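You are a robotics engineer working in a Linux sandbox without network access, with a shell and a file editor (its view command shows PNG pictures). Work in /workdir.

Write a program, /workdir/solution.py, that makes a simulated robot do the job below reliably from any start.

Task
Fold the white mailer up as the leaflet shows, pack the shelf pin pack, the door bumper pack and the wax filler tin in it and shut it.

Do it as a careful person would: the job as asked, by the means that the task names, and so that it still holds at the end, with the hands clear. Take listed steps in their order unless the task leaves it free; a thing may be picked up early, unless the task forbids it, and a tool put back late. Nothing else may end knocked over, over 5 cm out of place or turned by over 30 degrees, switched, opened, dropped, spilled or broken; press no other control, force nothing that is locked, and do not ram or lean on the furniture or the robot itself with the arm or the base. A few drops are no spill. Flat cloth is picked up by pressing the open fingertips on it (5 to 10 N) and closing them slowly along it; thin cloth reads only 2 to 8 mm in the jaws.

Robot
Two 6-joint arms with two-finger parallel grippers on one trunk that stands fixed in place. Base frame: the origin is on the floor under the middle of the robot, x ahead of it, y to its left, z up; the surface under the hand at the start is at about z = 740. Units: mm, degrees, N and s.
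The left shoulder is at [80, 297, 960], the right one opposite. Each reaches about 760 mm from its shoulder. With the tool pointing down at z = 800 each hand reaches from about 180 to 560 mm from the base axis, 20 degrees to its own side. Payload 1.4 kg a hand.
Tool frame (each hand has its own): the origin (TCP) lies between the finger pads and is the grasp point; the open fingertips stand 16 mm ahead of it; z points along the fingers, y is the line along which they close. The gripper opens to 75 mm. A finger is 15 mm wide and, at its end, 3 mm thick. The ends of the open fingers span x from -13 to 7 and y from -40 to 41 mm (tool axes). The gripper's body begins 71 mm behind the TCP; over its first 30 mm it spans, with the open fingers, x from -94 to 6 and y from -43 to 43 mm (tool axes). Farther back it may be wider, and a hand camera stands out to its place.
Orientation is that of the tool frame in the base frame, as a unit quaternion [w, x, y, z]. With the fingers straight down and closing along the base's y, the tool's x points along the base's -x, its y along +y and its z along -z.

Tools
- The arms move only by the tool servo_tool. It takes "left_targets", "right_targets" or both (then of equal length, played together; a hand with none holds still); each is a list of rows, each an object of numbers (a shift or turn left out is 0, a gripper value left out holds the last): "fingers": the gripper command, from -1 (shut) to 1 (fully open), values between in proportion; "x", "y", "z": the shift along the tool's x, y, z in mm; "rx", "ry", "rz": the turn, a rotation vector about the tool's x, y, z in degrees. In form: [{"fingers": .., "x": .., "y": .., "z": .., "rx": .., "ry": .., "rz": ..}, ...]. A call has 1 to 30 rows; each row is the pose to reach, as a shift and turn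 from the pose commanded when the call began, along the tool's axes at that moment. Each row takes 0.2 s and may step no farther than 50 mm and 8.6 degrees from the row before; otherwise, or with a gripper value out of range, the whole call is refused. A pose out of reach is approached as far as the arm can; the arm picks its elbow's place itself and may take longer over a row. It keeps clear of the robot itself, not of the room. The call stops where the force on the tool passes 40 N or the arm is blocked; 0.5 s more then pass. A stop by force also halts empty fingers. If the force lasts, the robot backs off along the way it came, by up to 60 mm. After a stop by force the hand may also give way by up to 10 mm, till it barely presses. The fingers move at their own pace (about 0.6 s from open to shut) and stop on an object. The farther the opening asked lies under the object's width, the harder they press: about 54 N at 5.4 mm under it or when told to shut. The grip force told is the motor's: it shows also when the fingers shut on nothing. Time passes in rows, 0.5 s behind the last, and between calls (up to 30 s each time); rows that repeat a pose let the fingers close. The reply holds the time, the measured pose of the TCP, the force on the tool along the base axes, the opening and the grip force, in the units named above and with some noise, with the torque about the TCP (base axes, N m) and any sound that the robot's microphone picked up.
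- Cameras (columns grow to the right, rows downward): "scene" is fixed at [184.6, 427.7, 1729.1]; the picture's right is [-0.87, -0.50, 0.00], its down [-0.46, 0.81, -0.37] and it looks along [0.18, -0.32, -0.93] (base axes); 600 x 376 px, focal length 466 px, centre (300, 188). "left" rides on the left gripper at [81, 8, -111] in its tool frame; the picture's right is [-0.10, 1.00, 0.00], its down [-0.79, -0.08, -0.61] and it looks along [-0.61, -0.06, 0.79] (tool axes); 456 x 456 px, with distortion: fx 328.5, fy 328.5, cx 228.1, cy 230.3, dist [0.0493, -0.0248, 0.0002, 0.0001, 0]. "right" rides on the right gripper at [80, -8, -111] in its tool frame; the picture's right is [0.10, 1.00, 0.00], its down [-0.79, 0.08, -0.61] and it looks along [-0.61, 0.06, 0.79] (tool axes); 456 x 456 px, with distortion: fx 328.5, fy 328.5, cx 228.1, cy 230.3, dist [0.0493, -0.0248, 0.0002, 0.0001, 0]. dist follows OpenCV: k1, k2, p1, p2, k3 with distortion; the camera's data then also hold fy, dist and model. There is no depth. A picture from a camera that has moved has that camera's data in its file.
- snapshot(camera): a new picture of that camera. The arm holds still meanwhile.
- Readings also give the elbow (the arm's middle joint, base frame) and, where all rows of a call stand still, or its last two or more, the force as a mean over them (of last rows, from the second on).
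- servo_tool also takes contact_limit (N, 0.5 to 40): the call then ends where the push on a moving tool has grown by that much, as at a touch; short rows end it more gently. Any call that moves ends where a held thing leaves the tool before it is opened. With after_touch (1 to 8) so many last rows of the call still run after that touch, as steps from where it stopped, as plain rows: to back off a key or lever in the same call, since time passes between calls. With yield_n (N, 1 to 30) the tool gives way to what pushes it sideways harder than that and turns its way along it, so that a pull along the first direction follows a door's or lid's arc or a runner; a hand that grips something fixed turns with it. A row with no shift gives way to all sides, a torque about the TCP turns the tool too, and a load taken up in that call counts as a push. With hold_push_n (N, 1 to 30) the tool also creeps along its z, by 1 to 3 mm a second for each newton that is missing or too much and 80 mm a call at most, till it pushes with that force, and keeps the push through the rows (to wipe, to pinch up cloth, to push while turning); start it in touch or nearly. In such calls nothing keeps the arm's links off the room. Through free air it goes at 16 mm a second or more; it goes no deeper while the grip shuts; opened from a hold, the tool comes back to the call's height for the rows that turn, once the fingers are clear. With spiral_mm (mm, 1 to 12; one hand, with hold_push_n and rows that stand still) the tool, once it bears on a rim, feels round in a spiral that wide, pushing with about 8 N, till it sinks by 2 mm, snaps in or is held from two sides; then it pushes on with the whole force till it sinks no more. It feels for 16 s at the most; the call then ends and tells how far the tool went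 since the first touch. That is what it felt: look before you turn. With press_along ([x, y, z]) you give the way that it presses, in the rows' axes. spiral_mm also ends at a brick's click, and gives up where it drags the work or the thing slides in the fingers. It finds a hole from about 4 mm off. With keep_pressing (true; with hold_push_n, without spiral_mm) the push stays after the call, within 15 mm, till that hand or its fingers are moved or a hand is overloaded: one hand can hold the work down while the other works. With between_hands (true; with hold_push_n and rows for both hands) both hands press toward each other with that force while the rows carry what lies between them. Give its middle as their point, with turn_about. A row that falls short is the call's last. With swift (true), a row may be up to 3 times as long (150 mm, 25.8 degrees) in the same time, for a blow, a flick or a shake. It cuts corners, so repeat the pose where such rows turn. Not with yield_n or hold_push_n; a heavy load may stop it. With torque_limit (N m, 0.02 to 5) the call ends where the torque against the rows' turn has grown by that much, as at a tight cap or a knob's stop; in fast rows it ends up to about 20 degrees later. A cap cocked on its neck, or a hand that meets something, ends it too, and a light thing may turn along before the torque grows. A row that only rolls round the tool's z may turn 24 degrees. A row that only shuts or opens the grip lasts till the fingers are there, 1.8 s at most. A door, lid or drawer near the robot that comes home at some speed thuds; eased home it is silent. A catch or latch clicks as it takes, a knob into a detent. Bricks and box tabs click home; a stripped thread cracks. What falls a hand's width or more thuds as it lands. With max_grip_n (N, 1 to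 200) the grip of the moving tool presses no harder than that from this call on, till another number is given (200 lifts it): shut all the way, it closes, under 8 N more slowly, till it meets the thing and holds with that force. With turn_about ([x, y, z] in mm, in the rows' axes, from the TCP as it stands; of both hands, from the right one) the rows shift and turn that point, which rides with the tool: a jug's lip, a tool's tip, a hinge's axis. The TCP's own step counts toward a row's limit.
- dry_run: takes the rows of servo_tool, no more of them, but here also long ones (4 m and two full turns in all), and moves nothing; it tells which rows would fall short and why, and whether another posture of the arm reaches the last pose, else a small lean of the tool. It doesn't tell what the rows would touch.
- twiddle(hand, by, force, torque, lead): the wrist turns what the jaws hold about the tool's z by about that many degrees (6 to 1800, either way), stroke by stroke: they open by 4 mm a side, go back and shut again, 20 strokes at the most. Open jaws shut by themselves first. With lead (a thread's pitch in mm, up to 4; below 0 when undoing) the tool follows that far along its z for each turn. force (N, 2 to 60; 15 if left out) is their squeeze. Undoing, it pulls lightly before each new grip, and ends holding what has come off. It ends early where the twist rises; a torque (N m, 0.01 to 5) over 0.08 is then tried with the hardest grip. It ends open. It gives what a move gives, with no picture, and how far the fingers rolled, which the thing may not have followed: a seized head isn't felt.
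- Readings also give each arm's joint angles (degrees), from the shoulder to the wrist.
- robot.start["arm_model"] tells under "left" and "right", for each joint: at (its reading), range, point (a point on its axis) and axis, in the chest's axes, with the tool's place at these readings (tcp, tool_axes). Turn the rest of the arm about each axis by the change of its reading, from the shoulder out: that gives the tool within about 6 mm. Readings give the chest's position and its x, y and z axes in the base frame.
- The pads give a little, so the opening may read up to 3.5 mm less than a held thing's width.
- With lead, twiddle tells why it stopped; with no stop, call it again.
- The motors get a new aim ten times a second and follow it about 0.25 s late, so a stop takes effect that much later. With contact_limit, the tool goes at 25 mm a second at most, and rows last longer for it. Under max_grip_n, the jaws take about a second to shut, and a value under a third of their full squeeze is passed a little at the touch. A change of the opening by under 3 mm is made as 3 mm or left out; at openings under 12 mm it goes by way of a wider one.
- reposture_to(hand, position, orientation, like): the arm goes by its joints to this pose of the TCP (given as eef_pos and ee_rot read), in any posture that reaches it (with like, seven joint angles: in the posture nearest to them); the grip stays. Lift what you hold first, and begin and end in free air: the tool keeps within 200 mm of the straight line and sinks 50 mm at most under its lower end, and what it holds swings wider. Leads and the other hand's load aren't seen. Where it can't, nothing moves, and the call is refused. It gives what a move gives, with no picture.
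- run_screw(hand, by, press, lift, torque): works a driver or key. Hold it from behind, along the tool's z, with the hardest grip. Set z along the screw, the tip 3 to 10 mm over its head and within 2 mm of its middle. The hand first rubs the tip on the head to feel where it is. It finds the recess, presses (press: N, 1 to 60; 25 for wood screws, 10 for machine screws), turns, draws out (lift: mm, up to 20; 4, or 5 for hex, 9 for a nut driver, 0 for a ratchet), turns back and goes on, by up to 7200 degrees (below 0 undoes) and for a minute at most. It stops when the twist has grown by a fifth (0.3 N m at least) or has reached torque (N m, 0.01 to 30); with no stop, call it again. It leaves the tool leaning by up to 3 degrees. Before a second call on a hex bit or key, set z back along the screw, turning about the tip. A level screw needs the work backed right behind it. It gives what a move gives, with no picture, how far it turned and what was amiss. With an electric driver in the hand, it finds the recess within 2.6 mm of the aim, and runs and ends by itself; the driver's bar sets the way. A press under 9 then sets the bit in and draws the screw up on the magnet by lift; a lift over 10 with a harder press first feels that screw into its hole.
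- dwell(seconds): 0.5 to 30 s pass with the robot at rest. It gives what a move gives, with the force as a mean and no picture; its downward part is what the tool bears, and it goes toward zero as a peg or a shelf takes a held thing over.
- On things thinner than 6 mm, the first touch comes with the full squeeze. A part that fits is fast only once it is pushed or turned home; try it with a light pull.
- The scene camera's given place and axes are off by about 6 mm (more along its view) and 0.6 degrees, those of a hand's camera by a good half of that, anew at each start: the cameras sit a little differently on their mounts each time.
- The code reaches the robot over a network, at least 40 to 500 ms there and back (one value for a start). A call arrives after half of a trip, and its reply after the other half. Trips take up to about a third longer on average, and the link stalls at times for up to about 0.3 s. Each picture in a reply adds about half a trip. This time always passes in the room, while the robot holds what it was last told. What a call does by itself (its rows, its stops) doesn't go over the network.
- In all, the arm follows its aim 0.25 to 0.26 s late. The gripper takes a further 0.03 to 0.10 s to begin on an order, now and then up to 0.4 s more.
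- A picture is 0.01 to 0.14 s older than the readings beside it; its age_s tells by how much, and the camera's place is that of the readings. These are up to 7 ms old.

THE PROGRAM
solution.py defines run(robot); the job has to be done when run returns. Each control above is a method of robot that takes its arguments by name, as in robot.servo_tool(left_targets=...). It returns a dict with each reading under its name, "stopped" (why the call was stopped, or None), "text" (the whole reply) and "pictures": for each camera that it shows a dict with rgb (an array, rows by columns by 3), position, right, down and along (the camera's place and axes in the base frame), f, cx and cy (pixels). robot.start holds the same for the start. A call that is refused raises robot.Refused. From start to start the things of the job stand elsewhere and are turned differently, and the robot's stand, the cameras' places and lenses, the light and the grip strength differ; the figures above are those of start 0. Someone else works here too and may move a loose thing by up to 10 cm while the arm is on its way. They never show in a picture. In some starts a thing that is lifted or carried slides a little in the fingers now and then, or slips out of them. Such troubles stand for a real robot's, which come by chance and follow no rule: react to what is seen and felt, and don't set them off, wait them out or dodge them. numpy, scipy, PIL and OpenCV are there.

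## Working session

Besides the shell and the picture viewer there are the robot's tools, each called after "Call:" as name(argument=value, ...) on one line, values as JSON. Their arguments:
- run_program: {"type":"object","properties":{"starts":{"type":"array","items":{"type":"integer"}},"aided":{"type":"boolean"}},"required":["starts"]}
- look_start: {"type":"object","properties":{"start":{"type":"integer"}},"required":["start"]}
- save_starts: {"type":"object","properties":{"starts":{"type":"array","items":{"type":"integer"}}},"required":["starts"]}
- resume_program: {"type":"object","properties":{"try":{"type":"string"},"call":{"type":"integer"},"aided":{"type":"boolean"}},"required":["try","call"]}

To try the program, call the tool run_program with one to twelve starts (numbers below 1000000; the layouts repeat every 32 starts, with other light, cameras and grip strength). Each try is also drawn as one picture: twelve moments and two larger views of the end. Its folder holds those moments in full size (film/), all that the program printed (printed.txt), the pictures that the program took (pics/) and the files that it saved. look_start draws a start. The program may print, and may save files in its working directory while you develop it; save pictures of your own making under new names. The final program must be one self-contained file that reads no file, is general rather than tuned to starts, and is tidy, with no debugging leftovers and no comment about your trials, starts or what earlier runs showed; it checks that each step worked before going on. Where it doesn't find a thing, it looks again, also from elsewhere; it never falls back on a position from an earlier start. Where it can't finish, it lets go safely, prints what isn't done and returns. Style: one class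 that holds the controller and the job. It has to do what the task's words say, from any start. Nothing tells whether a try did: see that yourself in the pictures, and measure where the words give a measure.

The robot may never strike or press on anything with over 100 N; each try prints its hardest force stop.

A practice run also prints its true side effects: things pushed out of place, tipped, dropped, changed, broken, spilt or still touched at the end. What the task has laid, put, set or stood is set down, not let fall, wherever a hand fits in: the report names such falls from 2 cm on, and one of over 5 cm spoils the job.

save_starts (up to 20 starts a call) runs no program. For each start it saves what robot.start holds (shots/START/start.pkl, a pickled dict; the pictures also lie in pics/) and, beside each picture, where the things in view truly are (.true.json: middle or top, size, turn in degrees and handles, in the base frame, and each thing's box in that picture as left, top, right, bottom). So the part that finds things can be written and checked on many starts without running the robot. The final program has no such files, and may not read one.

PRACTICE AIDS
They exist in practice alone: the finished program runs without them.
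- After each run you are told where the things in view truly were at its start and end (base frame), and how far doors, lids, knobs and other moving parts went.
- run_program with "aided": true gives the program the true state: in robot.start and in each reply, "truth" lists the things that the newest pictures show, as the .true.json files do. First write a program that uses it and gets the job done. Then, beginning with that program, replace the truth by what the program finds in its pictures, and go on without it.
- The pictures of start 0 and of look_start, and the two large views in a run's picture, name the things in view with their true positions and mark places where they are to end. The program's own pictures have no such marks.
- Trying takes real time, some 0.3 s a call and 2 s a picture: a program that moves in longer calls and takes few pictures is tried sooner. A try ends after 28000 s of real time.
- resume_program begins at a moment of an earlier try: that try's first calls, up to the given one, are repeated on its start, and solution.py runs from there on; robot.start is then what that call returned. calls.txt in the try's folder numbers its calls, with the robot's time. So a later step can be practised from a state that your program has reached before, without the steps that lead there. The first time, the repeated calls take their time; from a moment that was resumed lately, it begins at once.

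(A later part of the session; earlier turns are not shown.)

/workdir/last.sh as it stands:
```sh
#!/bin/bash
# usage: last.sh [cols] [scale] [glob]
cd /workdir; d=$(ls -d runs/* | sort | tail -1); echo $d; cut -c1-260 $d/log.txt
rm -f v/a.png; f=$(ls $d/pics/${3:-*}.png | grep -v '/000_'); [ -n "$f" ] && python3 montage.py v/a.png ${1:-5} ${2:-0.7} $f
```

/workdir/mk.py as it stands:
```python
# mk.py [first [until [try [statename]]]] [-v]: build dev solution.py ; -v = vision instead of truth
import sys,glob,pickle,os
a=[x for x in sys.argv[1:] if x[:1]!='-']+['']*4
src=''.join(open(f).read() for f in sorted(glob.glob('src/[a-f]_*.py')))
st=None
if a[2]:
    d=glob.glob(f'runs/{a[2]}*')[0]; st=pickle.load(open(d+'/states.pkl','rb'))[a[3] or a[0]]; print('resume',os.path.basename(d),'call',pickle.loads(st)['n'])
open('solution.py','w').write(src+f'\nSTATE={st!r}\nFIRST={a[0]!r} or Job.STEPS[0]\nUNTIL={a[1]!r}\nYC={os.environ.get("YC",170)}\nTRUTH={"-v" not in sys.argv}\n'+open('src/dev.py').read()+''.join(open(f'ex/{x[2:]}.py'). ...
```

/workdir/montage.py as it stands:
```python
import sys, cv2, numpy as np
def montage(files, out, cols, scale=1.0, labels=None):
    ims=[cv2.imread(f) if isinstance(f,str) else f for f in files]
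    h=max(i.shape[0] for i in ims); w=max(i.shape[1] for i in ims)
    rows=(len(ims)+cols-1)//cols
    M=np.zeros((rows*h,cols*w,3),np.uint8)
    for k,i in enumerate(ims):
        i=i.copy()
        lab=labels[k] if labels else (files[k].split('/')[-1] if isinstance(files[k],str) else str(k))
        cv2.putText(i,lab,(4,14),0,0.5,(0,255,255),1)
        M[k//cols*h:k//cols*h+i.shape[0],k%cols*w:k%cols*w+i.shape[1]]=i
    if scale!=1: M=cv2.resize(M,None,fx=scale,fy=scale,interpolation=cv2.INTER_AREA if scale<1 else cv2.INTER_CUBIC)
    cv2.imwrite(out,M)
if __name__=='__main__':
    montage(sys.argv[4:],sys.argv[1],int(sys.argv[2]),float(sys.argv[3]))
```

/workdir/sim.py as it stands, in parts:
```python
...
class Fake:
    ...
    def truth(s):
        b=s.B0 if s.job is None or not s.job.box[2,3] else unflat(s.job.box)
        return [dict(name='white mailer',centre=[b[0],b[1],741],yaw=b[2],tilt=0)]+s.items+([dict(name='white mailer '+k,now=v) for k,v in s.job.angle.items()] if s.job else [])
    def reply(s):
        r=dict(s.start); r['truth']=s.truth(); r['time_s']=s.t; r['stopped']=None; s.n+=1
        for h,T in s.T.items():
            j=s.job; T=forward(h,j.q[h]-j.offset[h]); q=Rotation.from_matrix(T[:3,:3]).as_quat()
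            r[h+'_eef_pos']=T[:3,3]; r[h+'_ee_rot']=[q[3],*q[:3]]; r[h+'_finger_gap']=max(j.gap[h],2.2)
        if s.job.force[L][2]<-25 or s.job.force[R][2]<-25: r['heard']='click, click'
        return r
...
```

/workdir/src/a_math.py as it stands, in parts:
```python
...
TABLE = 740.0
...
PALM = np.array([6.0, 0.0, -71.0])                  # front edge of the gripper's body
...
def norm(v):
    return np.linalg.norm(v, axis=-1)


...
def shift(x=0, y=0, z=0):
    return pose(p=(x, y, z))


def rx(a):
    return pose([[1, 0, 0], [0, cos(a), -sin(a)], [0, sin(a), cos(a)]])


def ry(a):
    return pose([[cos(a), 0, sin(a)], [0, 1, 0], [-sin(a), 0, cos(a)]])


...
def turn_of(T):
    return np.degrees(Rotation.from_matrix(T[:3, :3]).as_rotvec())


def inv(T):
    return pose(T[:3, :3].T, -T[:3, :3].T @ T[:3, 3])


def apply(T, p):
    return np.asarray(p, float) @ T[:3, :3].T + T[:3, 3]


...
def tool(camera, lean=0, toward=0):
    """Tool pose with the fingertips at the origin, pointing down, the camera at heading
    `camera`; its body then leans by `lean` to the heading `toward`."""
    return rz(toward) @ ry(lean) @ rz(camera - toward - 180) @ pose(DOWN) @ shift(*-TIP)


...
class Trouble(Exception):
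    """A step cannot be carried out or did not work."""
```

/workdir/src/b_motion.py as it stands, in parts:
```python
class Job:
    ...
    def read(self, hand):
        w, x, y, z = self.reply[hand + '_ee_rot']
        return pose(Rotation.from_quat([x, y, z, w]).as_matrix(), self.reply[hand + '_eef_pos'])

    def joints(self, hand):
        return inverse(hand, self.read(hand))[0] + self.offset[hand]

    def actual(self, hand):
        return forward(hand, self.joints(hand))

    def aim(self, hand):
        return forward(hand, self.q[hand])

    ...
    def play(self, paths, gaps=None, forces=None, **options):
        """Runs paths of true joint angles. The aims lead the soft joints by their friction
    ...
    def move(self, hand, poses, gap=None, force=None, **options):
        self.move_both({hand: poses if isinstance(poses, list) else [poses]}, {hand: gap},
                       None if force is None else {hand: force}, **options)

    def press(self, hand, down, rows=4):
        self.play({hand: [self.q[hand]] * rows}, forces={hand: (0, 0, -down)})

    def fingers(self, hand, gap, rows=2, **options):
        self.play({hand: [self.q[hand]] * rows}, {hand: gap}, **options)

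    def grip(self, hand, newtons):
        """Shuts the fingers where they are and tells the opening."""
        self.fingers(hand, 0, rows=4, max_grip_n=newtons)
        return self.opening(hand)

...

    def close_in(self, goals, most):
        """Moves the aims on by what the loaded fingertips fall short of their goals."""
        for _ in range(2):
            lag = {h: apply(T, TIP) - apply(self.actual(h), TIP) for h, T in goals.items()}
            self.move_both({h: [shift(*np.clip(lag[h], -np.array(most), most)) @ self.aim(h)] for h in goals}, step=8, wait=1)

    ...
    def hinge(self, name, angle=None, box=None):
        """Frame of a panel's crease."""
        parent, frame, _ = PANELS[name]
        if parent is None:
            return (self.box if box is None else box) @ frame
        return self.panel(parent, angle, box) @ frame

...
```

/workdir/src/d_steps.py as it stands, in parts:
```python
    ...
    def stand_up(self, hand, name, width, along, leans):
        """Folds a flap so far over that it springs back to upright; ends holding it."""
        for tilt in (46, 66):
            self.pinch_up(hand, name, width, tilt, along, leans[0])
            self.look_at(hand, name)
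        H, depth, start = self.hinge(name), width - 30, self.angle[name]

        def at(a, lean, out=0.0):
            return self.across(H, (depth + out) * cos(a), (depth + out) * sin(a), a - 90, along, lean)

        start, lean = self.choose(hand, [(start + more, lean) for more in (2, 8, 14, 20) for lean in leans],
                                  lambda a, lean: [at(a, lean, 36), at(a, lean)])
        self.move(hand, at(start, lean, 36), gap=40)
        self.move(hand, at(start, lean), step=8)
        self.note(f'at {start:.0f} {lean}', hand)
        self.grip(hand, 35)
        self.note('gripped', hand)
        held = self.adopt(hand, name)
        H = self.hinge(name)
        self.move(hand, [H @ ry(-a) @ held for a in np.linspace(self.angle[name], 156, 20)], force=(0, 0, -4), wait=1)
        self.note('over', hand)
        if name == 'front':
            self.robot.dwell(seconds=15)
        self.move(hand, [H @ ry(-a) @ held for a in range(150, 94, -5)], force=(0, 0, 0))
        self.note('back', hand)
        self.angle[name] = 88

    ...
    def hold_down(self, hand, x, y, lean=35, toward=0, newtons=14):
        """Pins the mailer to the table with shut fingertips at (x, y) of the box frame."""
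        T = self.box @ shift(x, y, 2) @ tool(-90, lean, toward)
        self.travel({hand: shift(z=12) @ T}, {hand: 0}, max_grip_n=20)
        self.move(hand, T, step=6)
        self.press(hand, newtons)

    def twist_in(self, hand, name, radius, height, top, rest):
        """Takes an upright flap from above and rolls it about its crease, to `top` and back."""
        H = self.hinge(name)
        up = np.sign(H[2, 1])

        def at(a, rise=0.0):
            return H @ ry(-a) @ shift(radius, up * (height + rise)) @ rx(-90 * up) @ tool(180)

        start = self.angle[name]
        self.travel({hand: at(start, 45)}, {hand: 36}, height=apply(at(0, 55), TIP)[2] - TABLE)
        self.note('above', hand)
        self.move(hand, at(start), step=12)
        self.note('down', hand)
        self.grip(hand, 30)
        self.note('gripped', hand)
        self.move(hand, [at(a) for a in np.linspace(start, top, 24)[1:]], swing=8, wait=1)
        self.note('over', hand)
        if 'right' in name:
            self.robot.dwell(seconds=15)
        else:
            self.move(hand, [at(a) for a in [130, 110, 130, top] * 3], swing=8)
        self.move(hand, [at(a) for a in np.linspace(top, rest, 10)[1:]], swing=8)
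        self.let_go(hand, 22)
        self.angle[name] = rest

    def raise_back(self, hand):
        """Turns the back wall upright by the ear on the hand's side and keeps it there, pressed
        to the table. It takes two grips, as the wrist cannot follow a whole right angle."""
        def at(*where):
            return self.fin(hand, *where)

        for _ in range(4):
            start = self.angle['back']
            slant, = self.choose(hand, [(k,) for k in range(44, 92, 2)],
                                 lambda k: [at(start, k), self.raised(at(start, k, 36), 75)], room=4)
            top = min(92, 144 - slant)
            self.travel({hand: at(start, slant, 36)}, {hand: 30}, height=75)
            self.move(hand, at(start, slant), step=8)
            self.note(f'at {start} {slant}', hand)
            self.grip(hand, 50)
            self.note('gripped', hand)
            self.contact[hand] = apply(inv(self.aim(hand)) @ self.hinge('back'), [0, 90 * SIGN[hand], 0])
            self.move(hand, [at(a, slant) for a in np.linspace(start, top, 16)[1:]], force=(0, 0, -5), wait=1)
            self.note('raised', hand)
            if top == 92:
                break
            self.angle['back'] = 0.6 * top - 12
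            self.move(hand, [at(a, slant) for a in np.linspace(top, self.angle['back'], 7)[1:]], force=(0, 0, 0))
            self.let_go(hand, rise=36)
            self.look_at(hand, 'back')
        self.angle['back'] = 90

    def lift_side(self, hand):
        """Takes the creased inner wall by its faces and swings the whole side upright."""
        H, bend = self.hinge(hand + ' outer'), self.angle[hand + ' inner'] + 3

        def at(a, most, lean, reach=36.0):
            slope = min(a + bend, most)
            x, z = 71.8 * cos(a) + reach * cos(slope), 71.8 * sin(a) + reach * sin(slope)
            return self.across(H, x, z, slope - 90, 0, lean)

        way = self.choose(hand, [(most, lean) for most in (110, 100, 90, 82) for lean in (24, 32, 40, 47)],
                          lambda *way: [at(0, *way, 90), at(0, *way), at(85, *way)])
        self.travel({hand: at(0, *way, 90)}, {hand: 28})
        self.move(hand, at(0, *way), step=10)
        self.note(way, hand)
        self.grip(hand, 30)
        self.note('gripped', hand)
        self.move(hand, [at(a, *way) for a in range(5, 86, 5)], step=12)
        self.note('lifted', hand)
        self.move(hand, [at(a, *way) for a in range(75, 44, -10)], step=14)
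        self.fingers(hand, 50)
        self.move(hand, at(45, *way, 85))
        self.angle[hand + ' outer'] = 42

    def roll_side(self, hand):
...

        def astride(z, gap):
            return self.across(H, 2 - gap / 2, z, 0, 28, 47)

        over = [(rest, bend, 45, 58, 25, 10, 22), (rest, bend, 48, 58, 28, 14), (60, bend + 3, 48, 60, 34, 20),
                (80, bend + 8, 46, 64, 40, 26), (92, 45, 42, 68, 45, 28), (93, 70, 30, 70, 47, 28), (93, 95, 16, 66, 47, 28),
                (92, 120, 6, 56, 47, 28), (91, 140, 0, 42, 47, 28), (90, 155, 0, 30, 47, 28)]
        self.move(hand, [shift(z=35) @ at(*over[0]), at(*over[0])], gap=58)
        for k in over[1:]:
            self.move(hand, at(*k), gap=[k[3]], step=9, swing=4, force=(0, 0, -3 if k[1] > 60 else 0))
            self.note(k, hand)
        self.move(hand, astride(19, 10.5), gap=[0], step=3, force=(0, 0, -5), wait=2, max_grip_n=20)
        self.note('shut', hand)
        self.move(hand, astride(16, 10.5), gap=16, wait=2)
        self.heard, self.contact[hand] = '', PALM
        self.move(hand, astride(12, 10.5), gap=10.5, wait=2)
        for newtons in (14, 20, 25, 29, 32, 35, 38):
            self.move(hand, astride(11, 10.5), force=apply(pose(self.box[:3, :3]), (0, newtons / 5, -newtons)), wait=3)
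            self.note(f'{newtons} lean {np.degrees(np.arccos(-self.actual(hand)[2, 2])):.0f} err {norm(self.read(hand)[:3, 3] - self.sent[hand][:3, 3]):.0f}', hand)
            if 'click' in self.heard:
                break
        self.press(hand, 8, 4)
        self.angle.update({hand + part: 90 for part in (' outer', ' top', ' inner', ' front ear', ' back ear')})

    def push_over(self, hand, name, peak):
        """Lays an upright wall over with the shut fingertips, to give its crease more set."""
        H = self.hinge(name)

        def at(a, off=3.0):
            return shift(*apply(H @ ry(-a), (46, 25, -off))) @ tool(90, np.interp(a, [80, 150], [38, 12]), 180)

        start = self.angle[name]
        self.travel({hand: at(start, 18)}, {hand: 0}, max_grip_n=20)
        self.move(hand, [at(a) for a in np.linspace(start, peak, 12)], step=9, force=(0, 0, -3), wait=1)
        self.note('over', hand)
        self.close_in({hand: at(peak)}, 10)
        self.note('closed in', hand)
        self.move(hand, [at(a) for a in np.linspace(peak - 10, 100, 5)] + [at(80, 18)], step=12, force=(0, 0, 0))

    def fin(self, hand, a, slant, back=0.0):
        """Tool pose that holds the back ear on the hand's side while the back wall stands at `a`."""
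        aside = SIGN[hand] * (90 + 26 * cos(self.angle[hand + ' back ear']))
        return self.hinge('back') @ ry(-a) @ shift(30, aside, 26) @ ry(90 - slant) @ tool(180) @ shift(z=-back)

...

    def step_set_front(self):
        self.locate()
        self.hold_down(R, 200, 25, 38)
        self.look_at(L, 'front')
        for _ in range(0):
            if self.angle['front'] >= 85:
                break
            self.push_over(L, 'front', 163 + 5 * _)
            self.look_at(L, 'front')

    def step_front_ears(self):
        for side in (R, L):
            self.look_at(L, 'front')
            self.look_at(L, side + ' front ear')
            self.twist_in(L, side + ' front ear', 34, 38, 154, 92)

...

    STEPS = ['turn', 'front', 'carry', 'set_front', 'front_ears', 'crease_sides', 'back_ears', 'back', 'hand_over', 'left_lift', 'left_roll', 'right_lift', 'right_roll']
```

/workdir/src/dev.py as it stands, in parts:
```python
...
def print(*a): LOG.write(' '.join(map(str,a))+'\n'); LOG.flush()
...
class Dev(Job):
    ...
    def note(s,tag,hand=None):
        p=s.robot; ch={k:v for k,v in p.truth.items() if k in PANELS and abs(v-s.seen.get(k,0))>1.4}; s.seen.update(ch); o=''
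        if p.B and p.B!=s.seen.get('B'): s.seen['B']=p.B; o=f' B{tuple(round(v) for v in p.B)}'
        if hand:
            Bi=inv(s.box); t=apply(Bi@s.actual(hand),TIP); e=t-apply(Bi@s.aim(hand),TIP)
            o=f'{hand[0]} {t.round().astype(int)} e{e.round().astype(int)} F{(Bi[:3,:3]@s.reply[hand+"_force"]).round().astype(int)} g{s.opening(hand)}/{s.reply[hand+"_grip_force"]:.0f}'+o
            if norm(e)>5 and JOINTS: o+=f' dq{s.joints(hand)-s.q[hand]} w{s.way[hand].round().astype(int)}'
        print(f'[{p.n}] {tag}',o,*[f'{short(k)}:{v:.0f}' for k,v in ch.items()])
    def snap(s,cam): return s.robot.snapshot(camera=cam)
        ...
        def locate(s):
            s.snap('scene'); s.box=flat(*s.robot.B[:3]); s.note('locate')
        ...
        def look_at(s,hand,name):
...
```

Call:
resume_program(try="026_start18", call=33, aided=true)

```text
start 18: the program ran to its end; ended at 249 s after 67 calls; force stops 0; side effects: wj mailer right inner is still touched; picture: runs/036_start18/film.png
truly, at the start (base frame, mm): white mailer middle [444.0, 116.0, 741.0], turned -90.0 degrees; shelf pin pack middle [561.0, -162.0, 749.0], turned 156.0 degrees; white mailer inside top [448.0, 116.0, 743.0], turned -90.0 degrees; door bumper pack middle [611.0, -77.0, 748.0], turned -87.0 degrees; wax filler tin middle [370.0, -177.0, 749.0], turned -148.0 degrees; white mailer front wall middle [351.0, 116.0, 741.0], turned to 0.0 degrees (shut 90.0, open 0.0); white mailer left front ear middle [352.0, 234.0, 741.0], turned to -0.0 degrees (shut 90.0, open 0.0); white mailer right front ear middle [351.0, -1.0, 741.0], turned to -0.0 degrees (shut 90.0, open 0.0); white mailer right inner wall middle [443.0, -81.0, 741.0], turned to 0.0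 degrees (shut 90.0, open 0.0); white mailer right wall top middle [443.0, -46.0, 741.0], turned to 0.0 degrees (shut 90.0, open 0.0); white mailer right outer wall middle [444.0, -10.0, 741.0], turned to 0.0 degrees (shut 90.0, open 0.0); white mailer left outer wall middle [445.0, 242.0, 741.0], turned to 0.0 degrees (shut 90.0, open 0.0); white mailer left wall top middle [445.0, 278.0, 741.0], turned to 0.0 degrees (shut 90.0, open 0.0); black liner middle [500.0, -235.0, 747.0], turned 0.0 degrees; white mailer left inner wall middle [446.0, 313.0, 741.0], turned to 0.0 degrees (shut 90.0, open 0.0); white mailer back wall middle [539.0, 115.0, 741.0], turned to -0.0 degrees (shut 90.0, open 0.0)
truly, at the end (base frame, mm): white mailer middle [388.0, 169.0, 742.0], turned -91.0 degrees; shelf pin pack middle [561.0, -162.0, 749.0], turned 156.0 degrees; white mailer inside top [392.0, 169.0, 743.0], turned -91.0 degrees; door bumper pack middle [611.0, -77.0, 748.0], turned -87.0 degrees; wax filler tin middle [370.0, -177.0, 749.0], turned -148.0 degrees; white mailer right inner wall middle [384.0, -28.0, 741.0], turned to 0.4 degrees (shut 90.0, open 0.0); white mailer right wall top middle [385.0, 8.0, 742.0], turned to 0.3 degrees (shut 90.0, open 0.0); white mailer left front ear middle [356.0, 262.0, 773.0], turned to 86.9 degrees (shut 90.0, open 0.0); white mailer right outer wall middle [386.0, 43.0, 742.0], turned to -0.8 degrees (shut 90.0, open 0.0); white mailer left outer wall middle [391.0, 295.0, 742.0], turned to 0.5 degrees (shut 90.0, open 0.0); white mailer right back ear middle [478.0, 50.0, 742.0], turned to 0.3 degrees (shut 90.0, open 0.0); white mailer front wall middle [327.0, 171.0, 774.0], turned to 90.1 degrees (shut 90.0, open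 0.0); white mailer left wall top middle [392.0, 331.0, 742.0], turned to 0.0 degrees (shut 90.0, open 0.0); white mailer right front ear middle [352.0, 81.0, 773.0], turned to 91.5 degrees (shut 90.0, open 0.0); white mailer left inner wall middle [393.0, 367.0, 742.0], turned to 0.0 degrees (shut 90.0, open 0.0); white mailer left back ear middle [483.0, 285.0, 742.0], turned to 0.8 degrees (shut 90.0, open 0.0)
truly, parts that move: white mailer front wall turns from 90 (shut) to 0 (open) degrees: 0 at the start, 0 to 154.8 on the way, 90.1 at the end; white mailer left front ear turns from 90 (shut) to 0 (open) degrees: -0 at the start, -53.4 to 154.2 on the way, 86.9 at the end; white mailer right front ear turns from 90 (shut) to 0 (open) degrees: -0 at the start, -53.4 to 153.1 on the way, 91.5 at the end; white mailer right inner wall turns from 90 (shut) to 0 (open) degrees: 0 at the start, 0 to 2.4 on the way, 0.4 at the end; white mailer right wall top turns from 90 (shut) to 0 (open) degrees: 0 at the start, -0.1 to 1.6 on the way, 0.3 at the end; white mailer right outer wall turns from 90 (shut) to 0 (open) degrees: 0 at the start, -4.9 to 0.7 on the way, -0.8 at the end; white mailer left outer wall turns from 90 (shut) to 0 (open) degrees: 0 at the start, 0 to 0.9 on the way, 0.5 at the end; white mailer left wall top turns from 90 (shut) to 0 (open) degrees: 0 at the start, 0 to 0.1 on the way, 0 at the end
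```

```bash
cd /workdir; ./last.sh 4 0.7 '0[7-9]*left' | grep -v "above\|down\|pinched"
```

```text
runs/036_start18
== front [33] t=68
[34] locate  B(411, 154, -11, 0)
[45] tilted l [-31 -78  17] e[ 4  2 -8] F[ 1 -2 14] g42.5/0 B(411, 154, -11, 0) front:16
[48] look front (model 21)  B(411, 157, -12, 0)
[58] tilted l [-37 -72  30] e[-2  0 -2] F[-3 -2 17] g58.8/9 B(411, 158, -12, 0) front:81
[61] look front (model 42)  B(411, 160, -12, 0) front:39
[63] at 41 18 l [-37 -88  20] e[-2  0 -3] F[ 2 -3  0] g38.9/0
[64] gripped l [-36 -84  23] e[-1  3 -1] F[-2  1 -1] g2.2/33 B(413, 159, -12, 0)
[66] over l [-34 -31  24] e[1 0 9] F[-6 -1 14] g5.2/32 B(417, 167, -12, 4) front:147 lfe:-19 rfe:-19 back:4
[68] back l [-36 -60  32] e[ 0 -1 -3] F[-3  1  0] g2.2/30 B(415, 163, -13, 0) front:94 lfe:-29 rfe:-29 back:0
== carry [68] t=160
== set_front [71] t=169
[72] locate  B(388, 168, -91, 0)
[76] look front (model 88)  B(387, 169, -91, 0)
== front_ears [76] t=177
[77] look front (model 92) 
[78] look right front ear (model -15) 
[82] gripped l [122 -77  35] e[ 2  0 -5] F[-1  0  0] g2.2/33 front:91
[83] over l [ 59 -43  36] e[ 0  2 -3] F[ 1  0 -3] g2.2/33 B(387, 169, -91, 1) rfe:153 ri:2 ro:-3
[88] look front (model 92)  B(387, 169, -91, 0) rfe:92 ro:-1
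[89] look left front ear (model -15) 
[93] gripped l [-122  -82   35] e[-3 -5 -5] F[0 0 0] g2.2/30 ri:0
[94] over l [-53 -44  37] e[ 6  2 -2] F[ 2  2 -3] g2.2/31 B(387, 169, -91, 1) lfe:154 ri:2 ro:-5
== crease_sides [99] t=249
[100] last  B(388, 169, -91, 0) lfe:87 ri:0 ro:-1
```

```bash
cd /workdir
cat > ex/x2.py <<'E'
def step_x(s):
    s.locate(); name='left front ear'; s.angle['front']=90; H=s.hinge(name); up=np.sign(H[2,1])
    def at(a,rise=0.): return H@ry(-a)@shift(34,up*(38+rise))@rx(-90*up)@tool(180)
    s.look_at(L,name); s.move(L,at(s.angle[name],40),gap=30); s.move(L,at(s.angle[name]),step=10)
    for T in (0,4,10,30,30,30):
        s.grip(L,30); a0=s.robot.truth[name]; s.move(L,[at(a) for a in np.linspace(a0,150,10)],swing=8,wait=1); t0=s.reply['time_s']
        if T: s.robot.dwell(seconds=T)
        pk=s.robot.truth[name]
        s.move(L,[at(a) for a in np.linspace(150,a0+22,5)],swing=8); s.move(L,at(a0+8),gap=32,wait=3)
        print(T,'peak',pk,'rest',s.robot.truth[name],'front',s.robot.truth['front'])
        s.move(L,at(s.robot.truth[name]))
    s.robot.dwell(seconds=30); print('after 30 s free',s.robot.truth[name])
Job.step_x=step_x; Job.STEPS.append('x')
E
python3 mk.py x '' 036 crease_sides -xx2; python3 sim.py
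```

```text
resume 036_start18 call 99
x            clear 103; room 41; table 126;
ok calls 39 time 66
```

Call:
resume_program(try="036_start18", call=99, aided=true)

```text
start 18: the program ran to its end; ended at 468 s after 41 calls; force stops 0; side effects: wj mailer right inner is still touched; picture: runs/037_start18/film.png
truly, at the start (base frame, mm): white mailer middle [444.0, 116.0, 741.0], turned -90.0 degrees; shelf pin pack middle [561.0, -162.0, 749.0], turned 156.0 degrees; white mailer inside top [448.0, 116.0, 743.0], turned -90.0 degrees; door bumper pack middle [611.0, -77.0, 748.0], turned -87.0 degrees; wax filler tin middle [370.0, -177.0, 749.0], turned -148.0 degrees; white mailer front wall middle [351.0, 116.0, 741.0], turned to 0.0 degrees (shut 90.0, open 0.0); white mailer left front ear middle [352.0, 234.0, 741.0], turned to -0.0 degrees (shut 90.0, open 0.0); white mailer right front ear middle [351.0, -1.0, 741.0], turned to -0.0 degrees (shut 90.0, open 0.0); white mailer right inner wall middle [443.0, -81.0, 741.0], turned to 0.0 degrees (shut 90.0, open 0.0); white mailer right wall top middle [443.0, -46.0, 741.0], turned to 0.0 degrees (shut 90.0, open 0.0); white mailer right outer wall middle [444.0, -10.0, 741.0], turned to 0.0 degrees (shut 90.0, open 0.0); white mailer left outer wall middle [445.0, 242.0, 741.0], turned to 0.0 degrees (shut 90.0, open 0.0); white mailer left wall top middle [445.0, 278.0, 741.0], turned to 0.0 degrees (shut 90.0, open 0.0); black liner middle [500.0, -235.0, 747.0], turned 0.0 degrees; white mailer left inner wall middle [446.0, 313.0, 741.0], turned to 0.0 degrees (shut 90.0, open 0.0); white mailer back wall middle [539.0, 115.0, 741.0], turned to -0.0 degrees (shut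 90.0, open 0.0)
truly, at the end (base frame, mm): white mailer middle [389.0, 170.0, 742.0], turned -91.0 degrees; shelf pin pack middle [561.0, -162.0, 749.0], turned 156.0 degrees; white mailer inside top [393.0, 170.0, 743.0], turned -91.0 degrees; door bumper pack middle [611.0, -77.0, 748.0], turned -87.0 degrees; wax filler tin middle [370.0, -177.0, 749.0], turned -148.0 degrees; white mailer left front ear middle [357.0, 262.0, 773.0], turned to 88.6 degrees (shut 90.0, open 0.0); white mailer right inner wall middle [384.0, -27.0, 741.0], turned to 0.2 degrees (shut 90.0, open 0.0); white mailer right wall top middle [385.0, 8.0, 741.0], turned to -0.1 degrees (shut 90.0, open 0.0); white mailer left outer wall middle [392.0, 296.0, 742.0], turned to 0.5 degrees (shut 90.0, open 0.0); white mailer right outer wall middle [386.0, 44.0, 742.0], turned to -0.1 degrees (shut 90.0, open 0.0); white mailer left wall top middle [392.0, 332.0, 742.0], turned to 0.0 degrees (shut 90.0, open 0.0); white mailer front wall middle [327.0, 172.0, 774.0], turned to 89.5 degrees (shut 90.0, open 0.0); white mailer left inner wall middle [393.0, 367.0, 742.0], turned to 0.0 degrees (shut 90.0, open 0.0); white mailer right back ear middle [478.0, 51.0, 742.0], turned to 0.4 degrees (shut 90.0, open 0.0); white mailer left back ear middle [484.0, 285.0, 742.0], turned to 0.8 degrees (shut 90.0, open 0.0); white mailer right front ear middle [352.0, 82.0, 773.0], turned to 91.4 degrees (shut 90.0, open 0.0)
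truly, parts that move: white mailer front wall turns from 90 (shut) to 0 (open) degrees: 0 at the start, 0 to 154.8 on the way, 89.5 at the end; white mailer left front ear turns from 90 (shut) to 0 (open) degrees: -0 at the start, -53.4 to 154.2 on the way, 88.6 at the end; white mailer right front ear turns from 90 (shut) to 0 (open) degrees: -0 at the start, -53.4 to 153.1 on the way, 91.4 at the end; white mailer right inner wall turns from 90 (shut) to 0 (open) degrees: 0 at the start, 0 to 2.4 on the way, 0.2 at the end; white mailer right wall top turns from 90 (shut) to 0 (open) degrees: 0 at the start, -0.2 to 1.6 on the way, -0.1 at the end; white mailer right outer wall turns from 90 (shut) to 0 (open) degrees: 0 at the start, -4.9 to 0.7 on the way, -0.1 at the end; white mailer left outer wall turns from 90 (shut) to 0 (open) degrees: 0 at the start, 0 to 0.9 on the way, 0.5 at the end; white mailer left wall top turns from 90 (shut) to 0 (open) degrees: 0 at the start, 0 to 0.1 on the way, 0 at the end
```

```bash
cd /workdir; ./last.sh 4 0.7 '0[7-9]*left'
```

```text
runs/037_start18
== x [99] t=249
[100] locate  B(388, 169, -91, 0)
[101] look left front ear (model 92) 
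0 peak 150.0 rest 87.3 front 90.2
4 peak 150.0 rest 88.1 front 90.2
10 peak 150.0 rest 88.2 front 89.8
30 peak 150.2 rest 88.3 front 89.8
30 peak 150.0 rest 88.3 front 89.7
30 peak 150.4 rest 88.6 front 89.5
after 30 s free 88.6
== end [139] t=436
[140] last  B(389, 170, -91, 0) lfe:89ls: cannot access 'runs/037_start18/pics/0[7-9]*left.png': No such file or directory
```

```bash
cd /workdir
python3 - <<'E'
s=open('src/d_steps.py').read()
s=s.replace("""        if name == 'front':
            self.robot.dwell(seconds=15)
""","""        self.dwell(8)
""")
s=s.replace("""        if 'right' in name:
            self.robot.dwell(seconds=15)
        else:
            self.move(hand, [at(a) for a in [130, 110, 130, top] * 3], swing=8)
""","""        self.dwell(8)
""")
a=s.index("    def push_over(self"); b=s.index("    def fin(self")
s=s[:a]+s[b:]
a=s.index("    def step_set_front(self"); b=s.index("    def step_front_ears(self")
s=s[:a]+s[b:]
s=s.replace("""    def step_front_ears(self):
""","""    def step_front_ears(self):
        self.locate()
        self.hold_down(R, 200, 25, 38)
""").replace("'set_front', ","")
s=s.replace("""            self.note('raised', hand)
            if top == 92:
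                break
            self.angle['back'] = 0.6 * top - 12""","""            self.note('raised', hand)
            if top == 92:
                break
            self.dwell(5)
            self.angle['back'] = 0.6 * top - 6""")
s=s.replace("""        self.note('lifted', hand)
""","""        self.note('lifted', hand)
        self.dwell(4)
""")
s=s.replace("""        self.note('shut', hand)
""","""        self.note('shut', hand)
        self.dwell(6)
        self.note('dwelt', hand)
""")
open('src/d_steps.py','w').write(s)
s=open('src/b_motion.py').read()
s=s.replace('''    def grip(self, hand, newtons):''','''    def dwell(self, seconds):
        """A crease that is held for a while keeps more of its bend."""
        self.reply = self.robot.dwell(seconds=seconds)
        self.heard += self.reply.get('heard', '')

    def grip(self, hand, newtons):''')
open('src/b_motion.py','w').write(s)
E
python3 mk.py crease_sides '' 036; python3 sim.py
```

```text
resume 036_start18 call 99
crease_sides clear 122; room 13; table 44; panel 8 (pinch_up:454 l right front ear cam);
back_ears    clear 135; room 11; table 5 (stand_up:480 ); panel 2 (stand_up:480 l right back ear body);
back         clear 80; room 7; table 27; panel 9;
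hand_over    clear 46; room 15; table 28; panel 16;
left_lift    clear 38; room 9; table 15; panel 7 (lift_side:586 l tuck body);
left_roll    clear 43; room 23; table 18; panel 2 (roll_side:609 l left inner body);
right_lift   clear 51; room 10; table 15; panel 3 (carry:507 l left inner body);
right_roll   clear 39; room 35; table 18; panel 2 (roll_side:609 r right inner body);
ok calls 200 time 315
```

Call:
resume_program(try="036_start18", call=99, aided=true)

```text
start 18: the program ran to its end; ended at 614 s after 171 calls; force stops 1, the hardest at 43 N; side effects: wj mailer right back ear is still touched; wj mailer left side is still touched; wj mailer left inner is still touched; wj mailer left roll is still touched; picture: runs/038_start18/film.png
truly, at the start (base frame, mm): white mailer middle [444.0, 116.0, 741.0], turned -90.0 degrees; shelf pin pack middle [561.0, -162.0, 749.0], turned 156.0 degrees; white mailer inside top [448.0, 116.0, 743.0], turned -90.0 degrees; door bumper pack middle [611.0, -77.0, 748.0], turned -87.0 degrees; wax filler tin middle [370.0, -177.0, 749.0], turned -148.0 degrees; white mailer front wall middle [351.0, 116.0, 741.0], turned to 0.0 degrees (shut 90.0, open 0.0); white mailer left front ear middle [352.0, 234.0, 741.0], turned to -0.0 degrees (shut 90.0, open 0.0); white mailer right front ear middle [351.0, -1.0, 741.0], turned to -0.0 degrees (shut 90.0, open 0.0); white mailer right inner wall middle [443.0, -81.0, 741.0], turned to 0.0 degrees (shut 90.0, open 0.0); white mailer right wall top middle [443.0, -46.0, 741.0], turned to 0.0 degrees (shut 90.0, open 0.0); white mailer right outer wall middle [444.0, -10.0, 741.0], turned to 0.0 degrees (shut 90.0, open 0.0); white mailer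 left outer wall middle [445.0, 242.0, 741.0], turned to 0.0 degrees (shut 90.0, open 0.0); white mailer left wall top middle [445.0, 278.0, 741.0], turned to 0.0 degrees (shut 90.0, open 0.0); black liner middle [500.0, -235.0, 747.0], turned 0.0 degrees; white mailer left inner wall middle [446.0, 313.0, 741.0], turned to 0.0 degrees (shut 90.0, open 0.0); white mailer back wall middle [539.0, 115.0, 741.0], turned to -0.0 degrees (shut 90.0, open 0.0)
truly, at the end (base frame, mm): white mailer middle [379.0, 193.0, 743.0], turned -88.0 degrees; shelf pin pack middle [561.0, -162.0, 749.0], turned 156.0 degrees; white mailer inside top [383.0, 193.0, 744.0], turned -88.0 degrees; door bumper pack middle [611.0, -77.0, 748.0], turned -87.0 degrees; wax filler tin middle [370.0, -177.0, 749.0], turned -148.0 degrees; white mailer left outer wall middle [374.0, 286.0, 775.0], turned to 90.1 degrees (shut 90.0, open 0.0); white mailer left inner wall middle [374.0, 279.0, 779.0], turned to 114.6 degrees (shut 90.0, open 0.0); white mailer right back ear middle [415.0, 105.0, 774.0], turned to 91.4 degrees (shut 90.0, open 0.0); white mailer left back ear middle [408.0, 284.0, 774.0], turned to 89.7 degrees (shut 90.0, open 0.0); white mailer left wall top middle [374.0, 283.0, 809.0], turned to 64.2 degrees (shut 90.0, open 0.0); white mailer left front ear middle [340.0, 281.0, 774.0], turned to 89.7 degrees (shut 90.0, open 0.0); white mailer right front ear middle [347.0, 102.0, 774.0], turned to 91.2 degrees (shut 90.0, open 0.0); white mailer right outer wall middle [384.0, 67.0, 743.0], turned to 0.3 degrees (shut 90.0, open 0.0); white mailer right wall top middle [385.0, 31.0, 743.0], turned to 0.2 degrees (shut 90.0, open 0.0); white mailer right lid wing middle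 [441.0, 89.0, 869.0], turned to 0.4 degrees (shut 90.0, open 0.0); white mailer back wall middle [439.0, 195.0, 776.0], turned to 91.0 degrees (shut 90.0, open 0.0)
truly, parts that move: white mailer front wall turns from 90 (shut) to 0 (open) degrees: 0 at the start, 0 to 90.1 on the way, 89.1 at the end; white mailer left front ear turns from 90 (shut) to 0 (open) degrees: -0 at the start, -0 to 90.2 on the way, 89.7 at the end; white mailer right front ear turns from 90 (shut) to 0 (open) degrees: -0 at the start, -0 to 91.5 on the way, 91.2 at the end; white mailer right inner wall turns from 90 (shut) to 0 (open) degrees: 0 at the start, 0 to 53.4 on the way, 22.9 at the end; white mailer right wall top turns from 90 (shut) to 0 (open) degrees: 0 at the start, -0.3 to 1.3 on the way, 0.2 at the end; white mailer right outer wall turns from 90 (shut) to 0 (open) degrees: 0 at the start, -0.8 to 0.9 on the way, 0.3 at the end; white mailer left outer wall turns from 90 (shut) to 0 (open) degrees: 0 at the start, -0.1 to 90.5 on the way, 90.1 at the end; white mailer left wall top turns from 90 (shut) to 0 (open) degrees: 0 at the start, -0.4 to 69 on the way, 64.2 at the end
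```

```bash
cd /workdir; ./last.sh 4 0.7 '2[3-9]*' | awk '/== crease_sides/{s=1} /== back \[/{s=0} !s||/==/||/!!/||/look/'
```

```text
runs/038_start18
== crease_sides [99] t=249
[118] look right inner (model 24)  B(386, 169, -92, 0) ri:23
[134] look left inner (model 24)  B(386, 168, -92, 0) li:22
== back_ears [134] t=321
[152] look right back ear (model 21)  B(385, 171, -92, 0) rbe:21
[165] look right back ear (model 45)  B(384, 174, -92, 0) rbe:42
[191] look left back ear (model 21)  B(389, 183, -92, 0) lbe:20
[204] look left back ear (model 45)  B(386, 182, -92, 0) lbe:42
== back [212] t=493
[213] locate  lbe:91
[219] at 0.0 82 l [-93  90  27] e[-2 -1  0] F[ 1 -1  1] g30.3/0 B(386, 188, -92, 0)
[220] gripped l [-93  89  25] e[-3 -2 -3] F[ 0 -2  2] g2.2/53
[221] raised l [-94  45  33] e[-3 -7 -7] F[-2  2  4] g2.2/53 B(380, 190, -90, 0) back:60 lbe:89
[226] look back (model 31)  back:28
[228] at 28.1 50 l [-91  73  35] e[ 0 -2 -3] F[0 1 0] g30.0/0
[229] gripped l [-90  72  34] e[ 1 -4 -5] F[0 0 0] g2.2/54
[230] raised l [-91  26  23] e[ 0 -8 -7] F[0 1 7] g2.2/54 B(373, 192, -88, 0) back:91 lbe:87
== hand_over [230] t=534
[231] locate 
[233] look right back ear (model 88) 
[237] gripped r [89 38 30] e[ 1  3 -1] F[ 3 -3  0] g2.2/53 B(373, 192, -87, 0) rbe:91
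[240] held r [90 37 28] e[ 1  2 -4] F[ 1 -3 12] g2.2/52
== left_lift [240] t=552
[241] locate 
[242] look left inner (model 22) 
[245] (110, 24) l [-199   -2   18] e[-2 -2  1] F[-3  1 -1] g28.9/0
[246] gripped l [-196   -2   20] e[ 1 -2  3] F[-3  1  1] g2.2/33 li:25
[247] lifted l [-93  -2 107] e[-6 -2  0] F[-2 -1  0] g2.2/33 lfe:88 lo:76 lt:4 li:30
== left_roll [251] t=578
[252] look left outer (model 42)  B(374, 193, -87, 0) lfe:87 lo:41 lt:1 li:24
[253] look left inner (model 22) 
[255] (40.8, 26.7, 48, 58, 28, 14) l [-186   13   69] e[ 1 -1 -4] F[-2  1 -1] g57.7/0
[256] (60, 29.7, 48, 60, 34, 20) l [-152   19   89] e[-2 -1 -2] F[-2  2 -1] g60.7/0 B(374, 193, -88, 0) lo:60 lbe:89
[257] (80, 34.7, 46, 64, 40, 26) l [-107   25   95] e[ 1 -1  0] F[-3  1 -2] g63.6/0 lfe:89 lo:79 lt:5 li:31
[258] (92, 45, 42, 68, 45, 28) l [-80  27  87] e[ 0 -1  1] F[-2  0  1] g66.6/0 lo:90 lt:8 li:38
[259] (93, 70, 30, 70, 47, 28) l [-73  21  67] e[-2 -7 -5] F[-2  1  2] g69.6/0 lt:14 li:64
[260] (93, 95, 16, 66, 47, 28) l [-67  16  50] e[  1 -12  -8] F[ 0 -1  0] g66.6/0 li:92
[261] (92, 120, 6, 56, 47, 28) l [-70  18  36] e[  2 -10  -8] F[-1 -2  3] g56.6/0 lt:12 li:116
[262] (91, 140, 0, 42, 47, 28) l [-73  18  26] e[  3 -10  -8] F[ 0 -1  3] g41.4/0 lo:89 lt:10 li:133
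[263] (90, 155, 0, 30, 47, 28) l [-79  18  21] e[  2 -10  -6] F[1 0 4] g29.6/3 lo:90 lt:16 li:138
[264] shut l [-85  18  17] e[  5 -10  -3] F[ 4 -5 15] g17.0/11 lfe:90 lt:39 li:130
[265] dwelt l [-89  19  16] e[ 1 -9 -4] F[ 3 -2  8] g8.9/17 lt:59 li:120
[268] 14 lean 46 err 43 l [-88  18  13] e[  2 -10   1] F[ -1 -11  32] g11.8/10 B(375, 193, -88, 0) lt:69 li:107
  [269] !! stopped in row 4 (left hand): the force on the tool passed its limit at 43 N (the readings are from after the stop); the commanded pose is now the measured one 
  File stream:298 < play:269 < move_both:328 < move:332 < roll_side:619 < step_left_roll:708 < run:855
Trouble('stopped in row 4 (left hand): the force on the tool passed its limit at 43 N (the readings are from after the stop); the commanded pose is now the measured one')
[270] last  B(379, 193, -88, 1) lt:64 li:115
```

```bash
cd /workdir
python3 - <<'E'
s=open('src/d_steps.py').read()
a=s.index("        for k in over[1:]:"); b=s.index('    def fin(self')
s=s[:a]+'''        self.move(hand, [at(*k) for k in over[1:]], gap=[k[3] for k in over[1:]], step=9, swing=4)
        self.note('rolled', hand)
        self.move(hand, astride(18, 10.5), gap=[10], step=3, wait=2, max_grip_n=50)
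        self.grip(hand, 50)
        self.note('shut', hand)
        for _ in range(2):
            self.relax(hand)
            self.note(f'relaxed {turn_of(inv(astride(18, 10.5)) @ self.actual(hand))}', hand)
        self.fingers(hand, 16)
        self.heard, self.contact[hand] = '', PALM
        T = shift(z=TABLE + 72 - apply(self.aim(hand), PALM)[2]) @ self.aim(hand)
        self.move(hand, T, gap=11, wait=2)
        self.note('open', hand)
        for newtons in (8, 14, 19, 23, 26, 29, 32, 35, 38):
            self.press(hand, newtons, 6)
            self.note(f'{newtons} {turn_of(inv(T) @ self.actual(hand))} palm {apply(inv(self.box) @ self.actual(hand), PALM)} err {norm(self.read(hand)[:3, 3] - self.sent[hand][:3, 3]):.0f}', hand)
            if 'click' in self.heard or norm(self.reply[hand + '_force']) > 36:
                break
        self.snap(hand)
        self.press(hand, 8, 4)
        if 'click' not in self.heard:
            raise Trouble('no click')
        self.angle.update({hand + part: 90 for part in (' outer', ' top', ' inner', ' front ear', ' back ear')})

'''+s[b:]
s=s.replace("47, 28)","47, 30)").replace("z, 0, 28, 47)","z, 0, 30, 47)")
open('src/d_steps.py','w').write(s)
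s=open('src/b_motion.py').read()
s=s.replace('''    def close_in(self''','''    def relax(self, hand):
        """Aims the hand at where it is, so that it no longer strains at what it touches."""
        self.q[hand], self.way[hand], self.trim[hand] = self.joints(hand), np.zeros(6), np.zeros(6)
        self.play({hand: [self.q[hand]] * 2}, forces={hand: (0, 0, 0)})

    def close_in(self''')
open('src/b_motion.py','w').write(s)
E
python3 mk.py left_roll '' 038; python3 sim.py
```

```text
resume 038_start18 call 251
left_roll    clear 41; room 18; table 21; panel -1 (roll_side:613 l left inner body);
right_lift   clear 42; room 11; table 10 (lift_side:584 ); panel 7 (carry:512 l left outer body);
right_roll   clear 41; room 35; table 21; panel 1 (roll_side:613 r right inner body);
ok calls 54 time 86
```

Call:
resume_program(try="038_start18", call=251, aided=true)

```text
start 18: the program ran to its end; ended at 627 s after 25 calls; force stops 0; side effects: wj mailer right back ear is still touched; wj mailer left side is still touched; wj mailer left inner is still touched; wj mailer left roll is still touched; picture: runs/039_start18/film.png
truly, at the start (base frame, mm): white mailer middle [444.0, 116.0, 741.0], turned -90.0 degrees; shelf pin pack middle [561.0, -162.0, 749.0], turned 156.0 degrees; white mailer inside top [448.0, 116.0, 743.0], turned -90.0 degrees; door bumper pack middle [611.0, -77.0, 748.0], turned -87.0 degrees; wax filler tin middle [370.0, -177.0, 749.0], turned -148.0 degrees; white mailer front wall middle [351.0, 116.0, 741.0], turned to 0.0 degrees (shut 90.0, open 0.0); white mailer left front ear middle [352.0, 234.0, 741.0], turned to -0.0 degrees (shut 90.0, open 0.0); white mailer right front ear middle [351.0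, -1.0, 741.0], turned to -0.0 degrees (shut 90.0, open 0.0); white mailer right inner wall middle [443.0, -81.0, 741.0], turned to 0.0 degrees (shut 90.0, open 0.0); white mailer right wall top middle [443.0, -46.0, 741.0], turned to 0.0 degrees (shut 90.0, open 0.0); white mailer right outer wall middle [444.0, -10.0, 741.0], turned to 0.0 degrees (shut 90.0, open 0.0); white mailer left outer wall middle [445.0, 242.0, 741.0], turned to 0.0 degrees (shut 90.0, open 0.0); white mailer left wall top middle [445.0, 278.0, 741.0], turned to 0.0 degrees (shut 90.0, open 0.0); black liner middle [500.0, -235.0, 747.0], turned 0.0 degrees; white mailer left inner wall middle [446.0, 313.0, 741.0], turned to 0.0 degrees (shut 90.0, open 0.0); white mailer back wall middle [539.0, 115.0, 741.0], turned to -0.0 degrees (shut 90.0, open 0.0)
truly, at the end (base frame, mm): white mailer middle [380.0, 195.0, 741.0], turned -91.0 degrees; shelf pin pack middle [561.0, -162.0, 749.0], turned 156.0 degrees; white mailer inside top [384.0, 195.0, 743.0], turned -91.0 degrees; door bumper pack middle [611.0, -77.0, 748.0], turned -87.0 degrees; wax filler tin middle [370.0, -177.0, 749.0], turned -148.0 degrees; white mailer right back ear middle [413.0, 104.0, 772.0], turned to 87.9 degrees (shut 90.0, open 0.0); white mailer left outer wall middle [382.0, 289.0, 774.0], turned to 89.9 degrees (shut 90.0, open 0.0); white mailer left wall top middle [382.0, 285.0, 808.0], turned to 69.4 degrees (shut 90.0, open 0.0); white mailer left front ear middle [347.0, 286.0, 773.0], turned to 89.6 degrees (shut 90.0, open 0.0); white mailer right front ear middle [345.0, 106.0, 773.0], turned to 91.2 degrees (shut 90.0, open 0.0); white mailer right outer wall middle [379.0, 69.0, 742.0],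 turned to 0.3 degrees (shut 90.0, open 0.0); white mailer right wall top middle [379.0, 33.0, 742.0], turned to 0.2 degrees (shut 90.0, open 0.0); white mailer right lid wing middle [440.0, 88.0, 867.0], turned to 0.4 degrees (shut 90.0, open 0.0); white mailer back wall middle [441.0, 194.0, 774.0], turned to 90.9 degrees (shut 90.0, open 0.0); white mailer left lid wing middle [443.0, 301.0, 867.0], turned to -1.4 degrees (shut 90.0, open 0.0); white mailer right inner wall middle [378.0, 1.0, 755.0], turned to 22.9 degrees (shut 90.0, open 0.0)
truly, parts that move: white mailer front wall turns from 90 (shut) to 0 (open) degrees: 0 at the start, 0 to 90.1 on the way, 89.1 at the end; white mailer left front ear turns from 90 (shut) to 0 (open) degrees: -0 at the start, -0 to 90.1 on the way, 89.6 at the end; white mailer right front ear turns from 90 (shut) to 0 (open) degrees: -0 at the start, -0 to 91.5 on the way, 91.2 at the end; white mailer right inner wall turns from 90 (shut) to 0 (open) degrees: 0 at the start, 0 to 53.4 on the way, 22.9 at the end; white mailer right wall top turns from 90 (shut) to 0 (open) degrees: 0 at the start, -0.3 to 1.3 on the way, 0.2 at the end; white mailer right outer wall turns from 90 (shut) to 0 (open) degrees: 0 at the start, -0.8 to 0.9 on the way, 0.3 at the end; white mailer left outer wall turns from 90 (shut) to 0 (open) degrees: 0 at the start, -0.1 to 90.5 on the way, 89.9 at the end; white mailer left wall top turns from 90 (shut) to 0 (open) degrees: 0 at the start, -0.4 to 69.7 on the way, 69.4 at the end
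```

```bash
cd /workdir; ./last.sh 4 0.8 '2[6-9]*'
```

```text
runs/039_start18
== left_roll [251] t=578
[252] look left outer (model 42)  B(374, 193, -87, 0)
[253] look left inner (model 22) 
[256] rolled l [-79  37  34] e[2 7 7] F[1 1 3] g29.2/1 B(374, 193, -88, 0) lfe:90 lo:90 lt:10 li:138 lbe:90
[258] shut l [-89  40  31] e[ 1 10 11] F[ 1 -1  4] g8.1/35 B(376, 194, -88, 0) lt:57 li:122
[259] relaxed [ 0.7 -3.5  0.2] l [-89  41  32] e[0 1 1] F[ 0  0 -3] g8.1/35
[260] relaxed [ 0.8 -3.5  0.3] l [-88  41  32] e[0 0 0] F[ 0  1 -2] g8.1/34
  [262] !! stopped in row 3 (left hand): the held thing left the tool; the commanded pose is now the measured one 
[263] open l [-87  47  25] e[1 5 5] F[-1 -1  2] g11.8/4 B(380, 195, -90, 0) lt:53 rbe:88
[264] 8 [ 0.3 -1.5  0. ] palm [-88.  -25.3  74. ] err 47 l [-86  45  23] e[2 4 4] F[ 0 -2 11] g11.5/1 lt:56 li:121
  [265] !! stopped in row 4 (left hand): the held thing left the tool; the commanded pose is now the measured one 
[266] 14 [ 0.2 -1.1 -0.2] palm [-87.2 -26.   72.8] err 72 l [-86  44  22] e[3 3 2] F[ 1  1 12] g11.1/0 B(381, 195, -91, 0) lt:61 li:117
[267] 19 [ 0.3 -0.8 -0.2] palm [-88.2 -28.3  70.5] err 90 l [-87  42  19] e[2 1 0] F[ 1 -1 17] g11.1/0 lt:69 li:109
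[268] 23 [ 0.3 -0.9 -0.2] palm [-88.3 -28.4  70.4] err 91 l [-87  42  19] e[ 2  1 -1] F[ 1  0 22] g11.1/1 B(380, 195, -91, 0)
[269] 26 [ 0.4 -1.9 -0.5] palm [-87.9 -28.2  70.6] err 92 l [-86  43  20] e[2 2 1] F[ 0 -1 20] g11.1/1
[270] 29 [ 0.4 -2.9 -0.6] palm [-88.5 -28.8  70.2] err 91 l [-87  43  21] e[2 2 2] F[ 1 -2 23] g11.1/0
[271] 32 [ 0.4 -3.  -0.6] palm [-88.6 -28.9  69.9] err 92 l [-87  43  21] e[2 2 2] F[ 1 -2 23] g11.1/1
[272] 35 [ 0.6 -4.1 -0.6] palm [-88.7 -29.3  69.2] err 92 l [-87  44  22] e[2 3 2] F[ 1 -3 23] g11.1/1
[273] 38 [ 0.4 -4.8 -0.8] palm [-88.2 -28.4  69.8] err 92 l [-87  45  23] e[2 4 4] F[-1 -3 24] g11.1/0
  File roll_side:634 < step_left_roll:719 < run:866
Trouble('no click')
[276] last 
```

```bash
cd /workdir
python3 - <<'E'
s=open('src/d_steps.py').read()
s=s.replace('''        self.fingers(hand, 16)
        self.heard''','''        self.grip(hand, 5)
        self.heard''').replace("self.move(hand, T, gap=11, wait=2)","self.move(hand, T, wait=2)")
s=s.replace("            self.press(hand, newtons, 6)\n","            self.move(hand, T, force=self.box[:3, :3] @ (0, newtons / 5, -newtons), wait=5)\n")
s=s.replace("        self.snap(hand)\n        self.press(hand, 8, 4)","        self.press(hand, 8, 4)")
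open('src/d_steps.py','w').write(s)
E
python3 mk.py left_roll '' 038; python3 sim.py | tail -1
```

```text
resume 038_start18 call 251
ok calls 52 time 87
```

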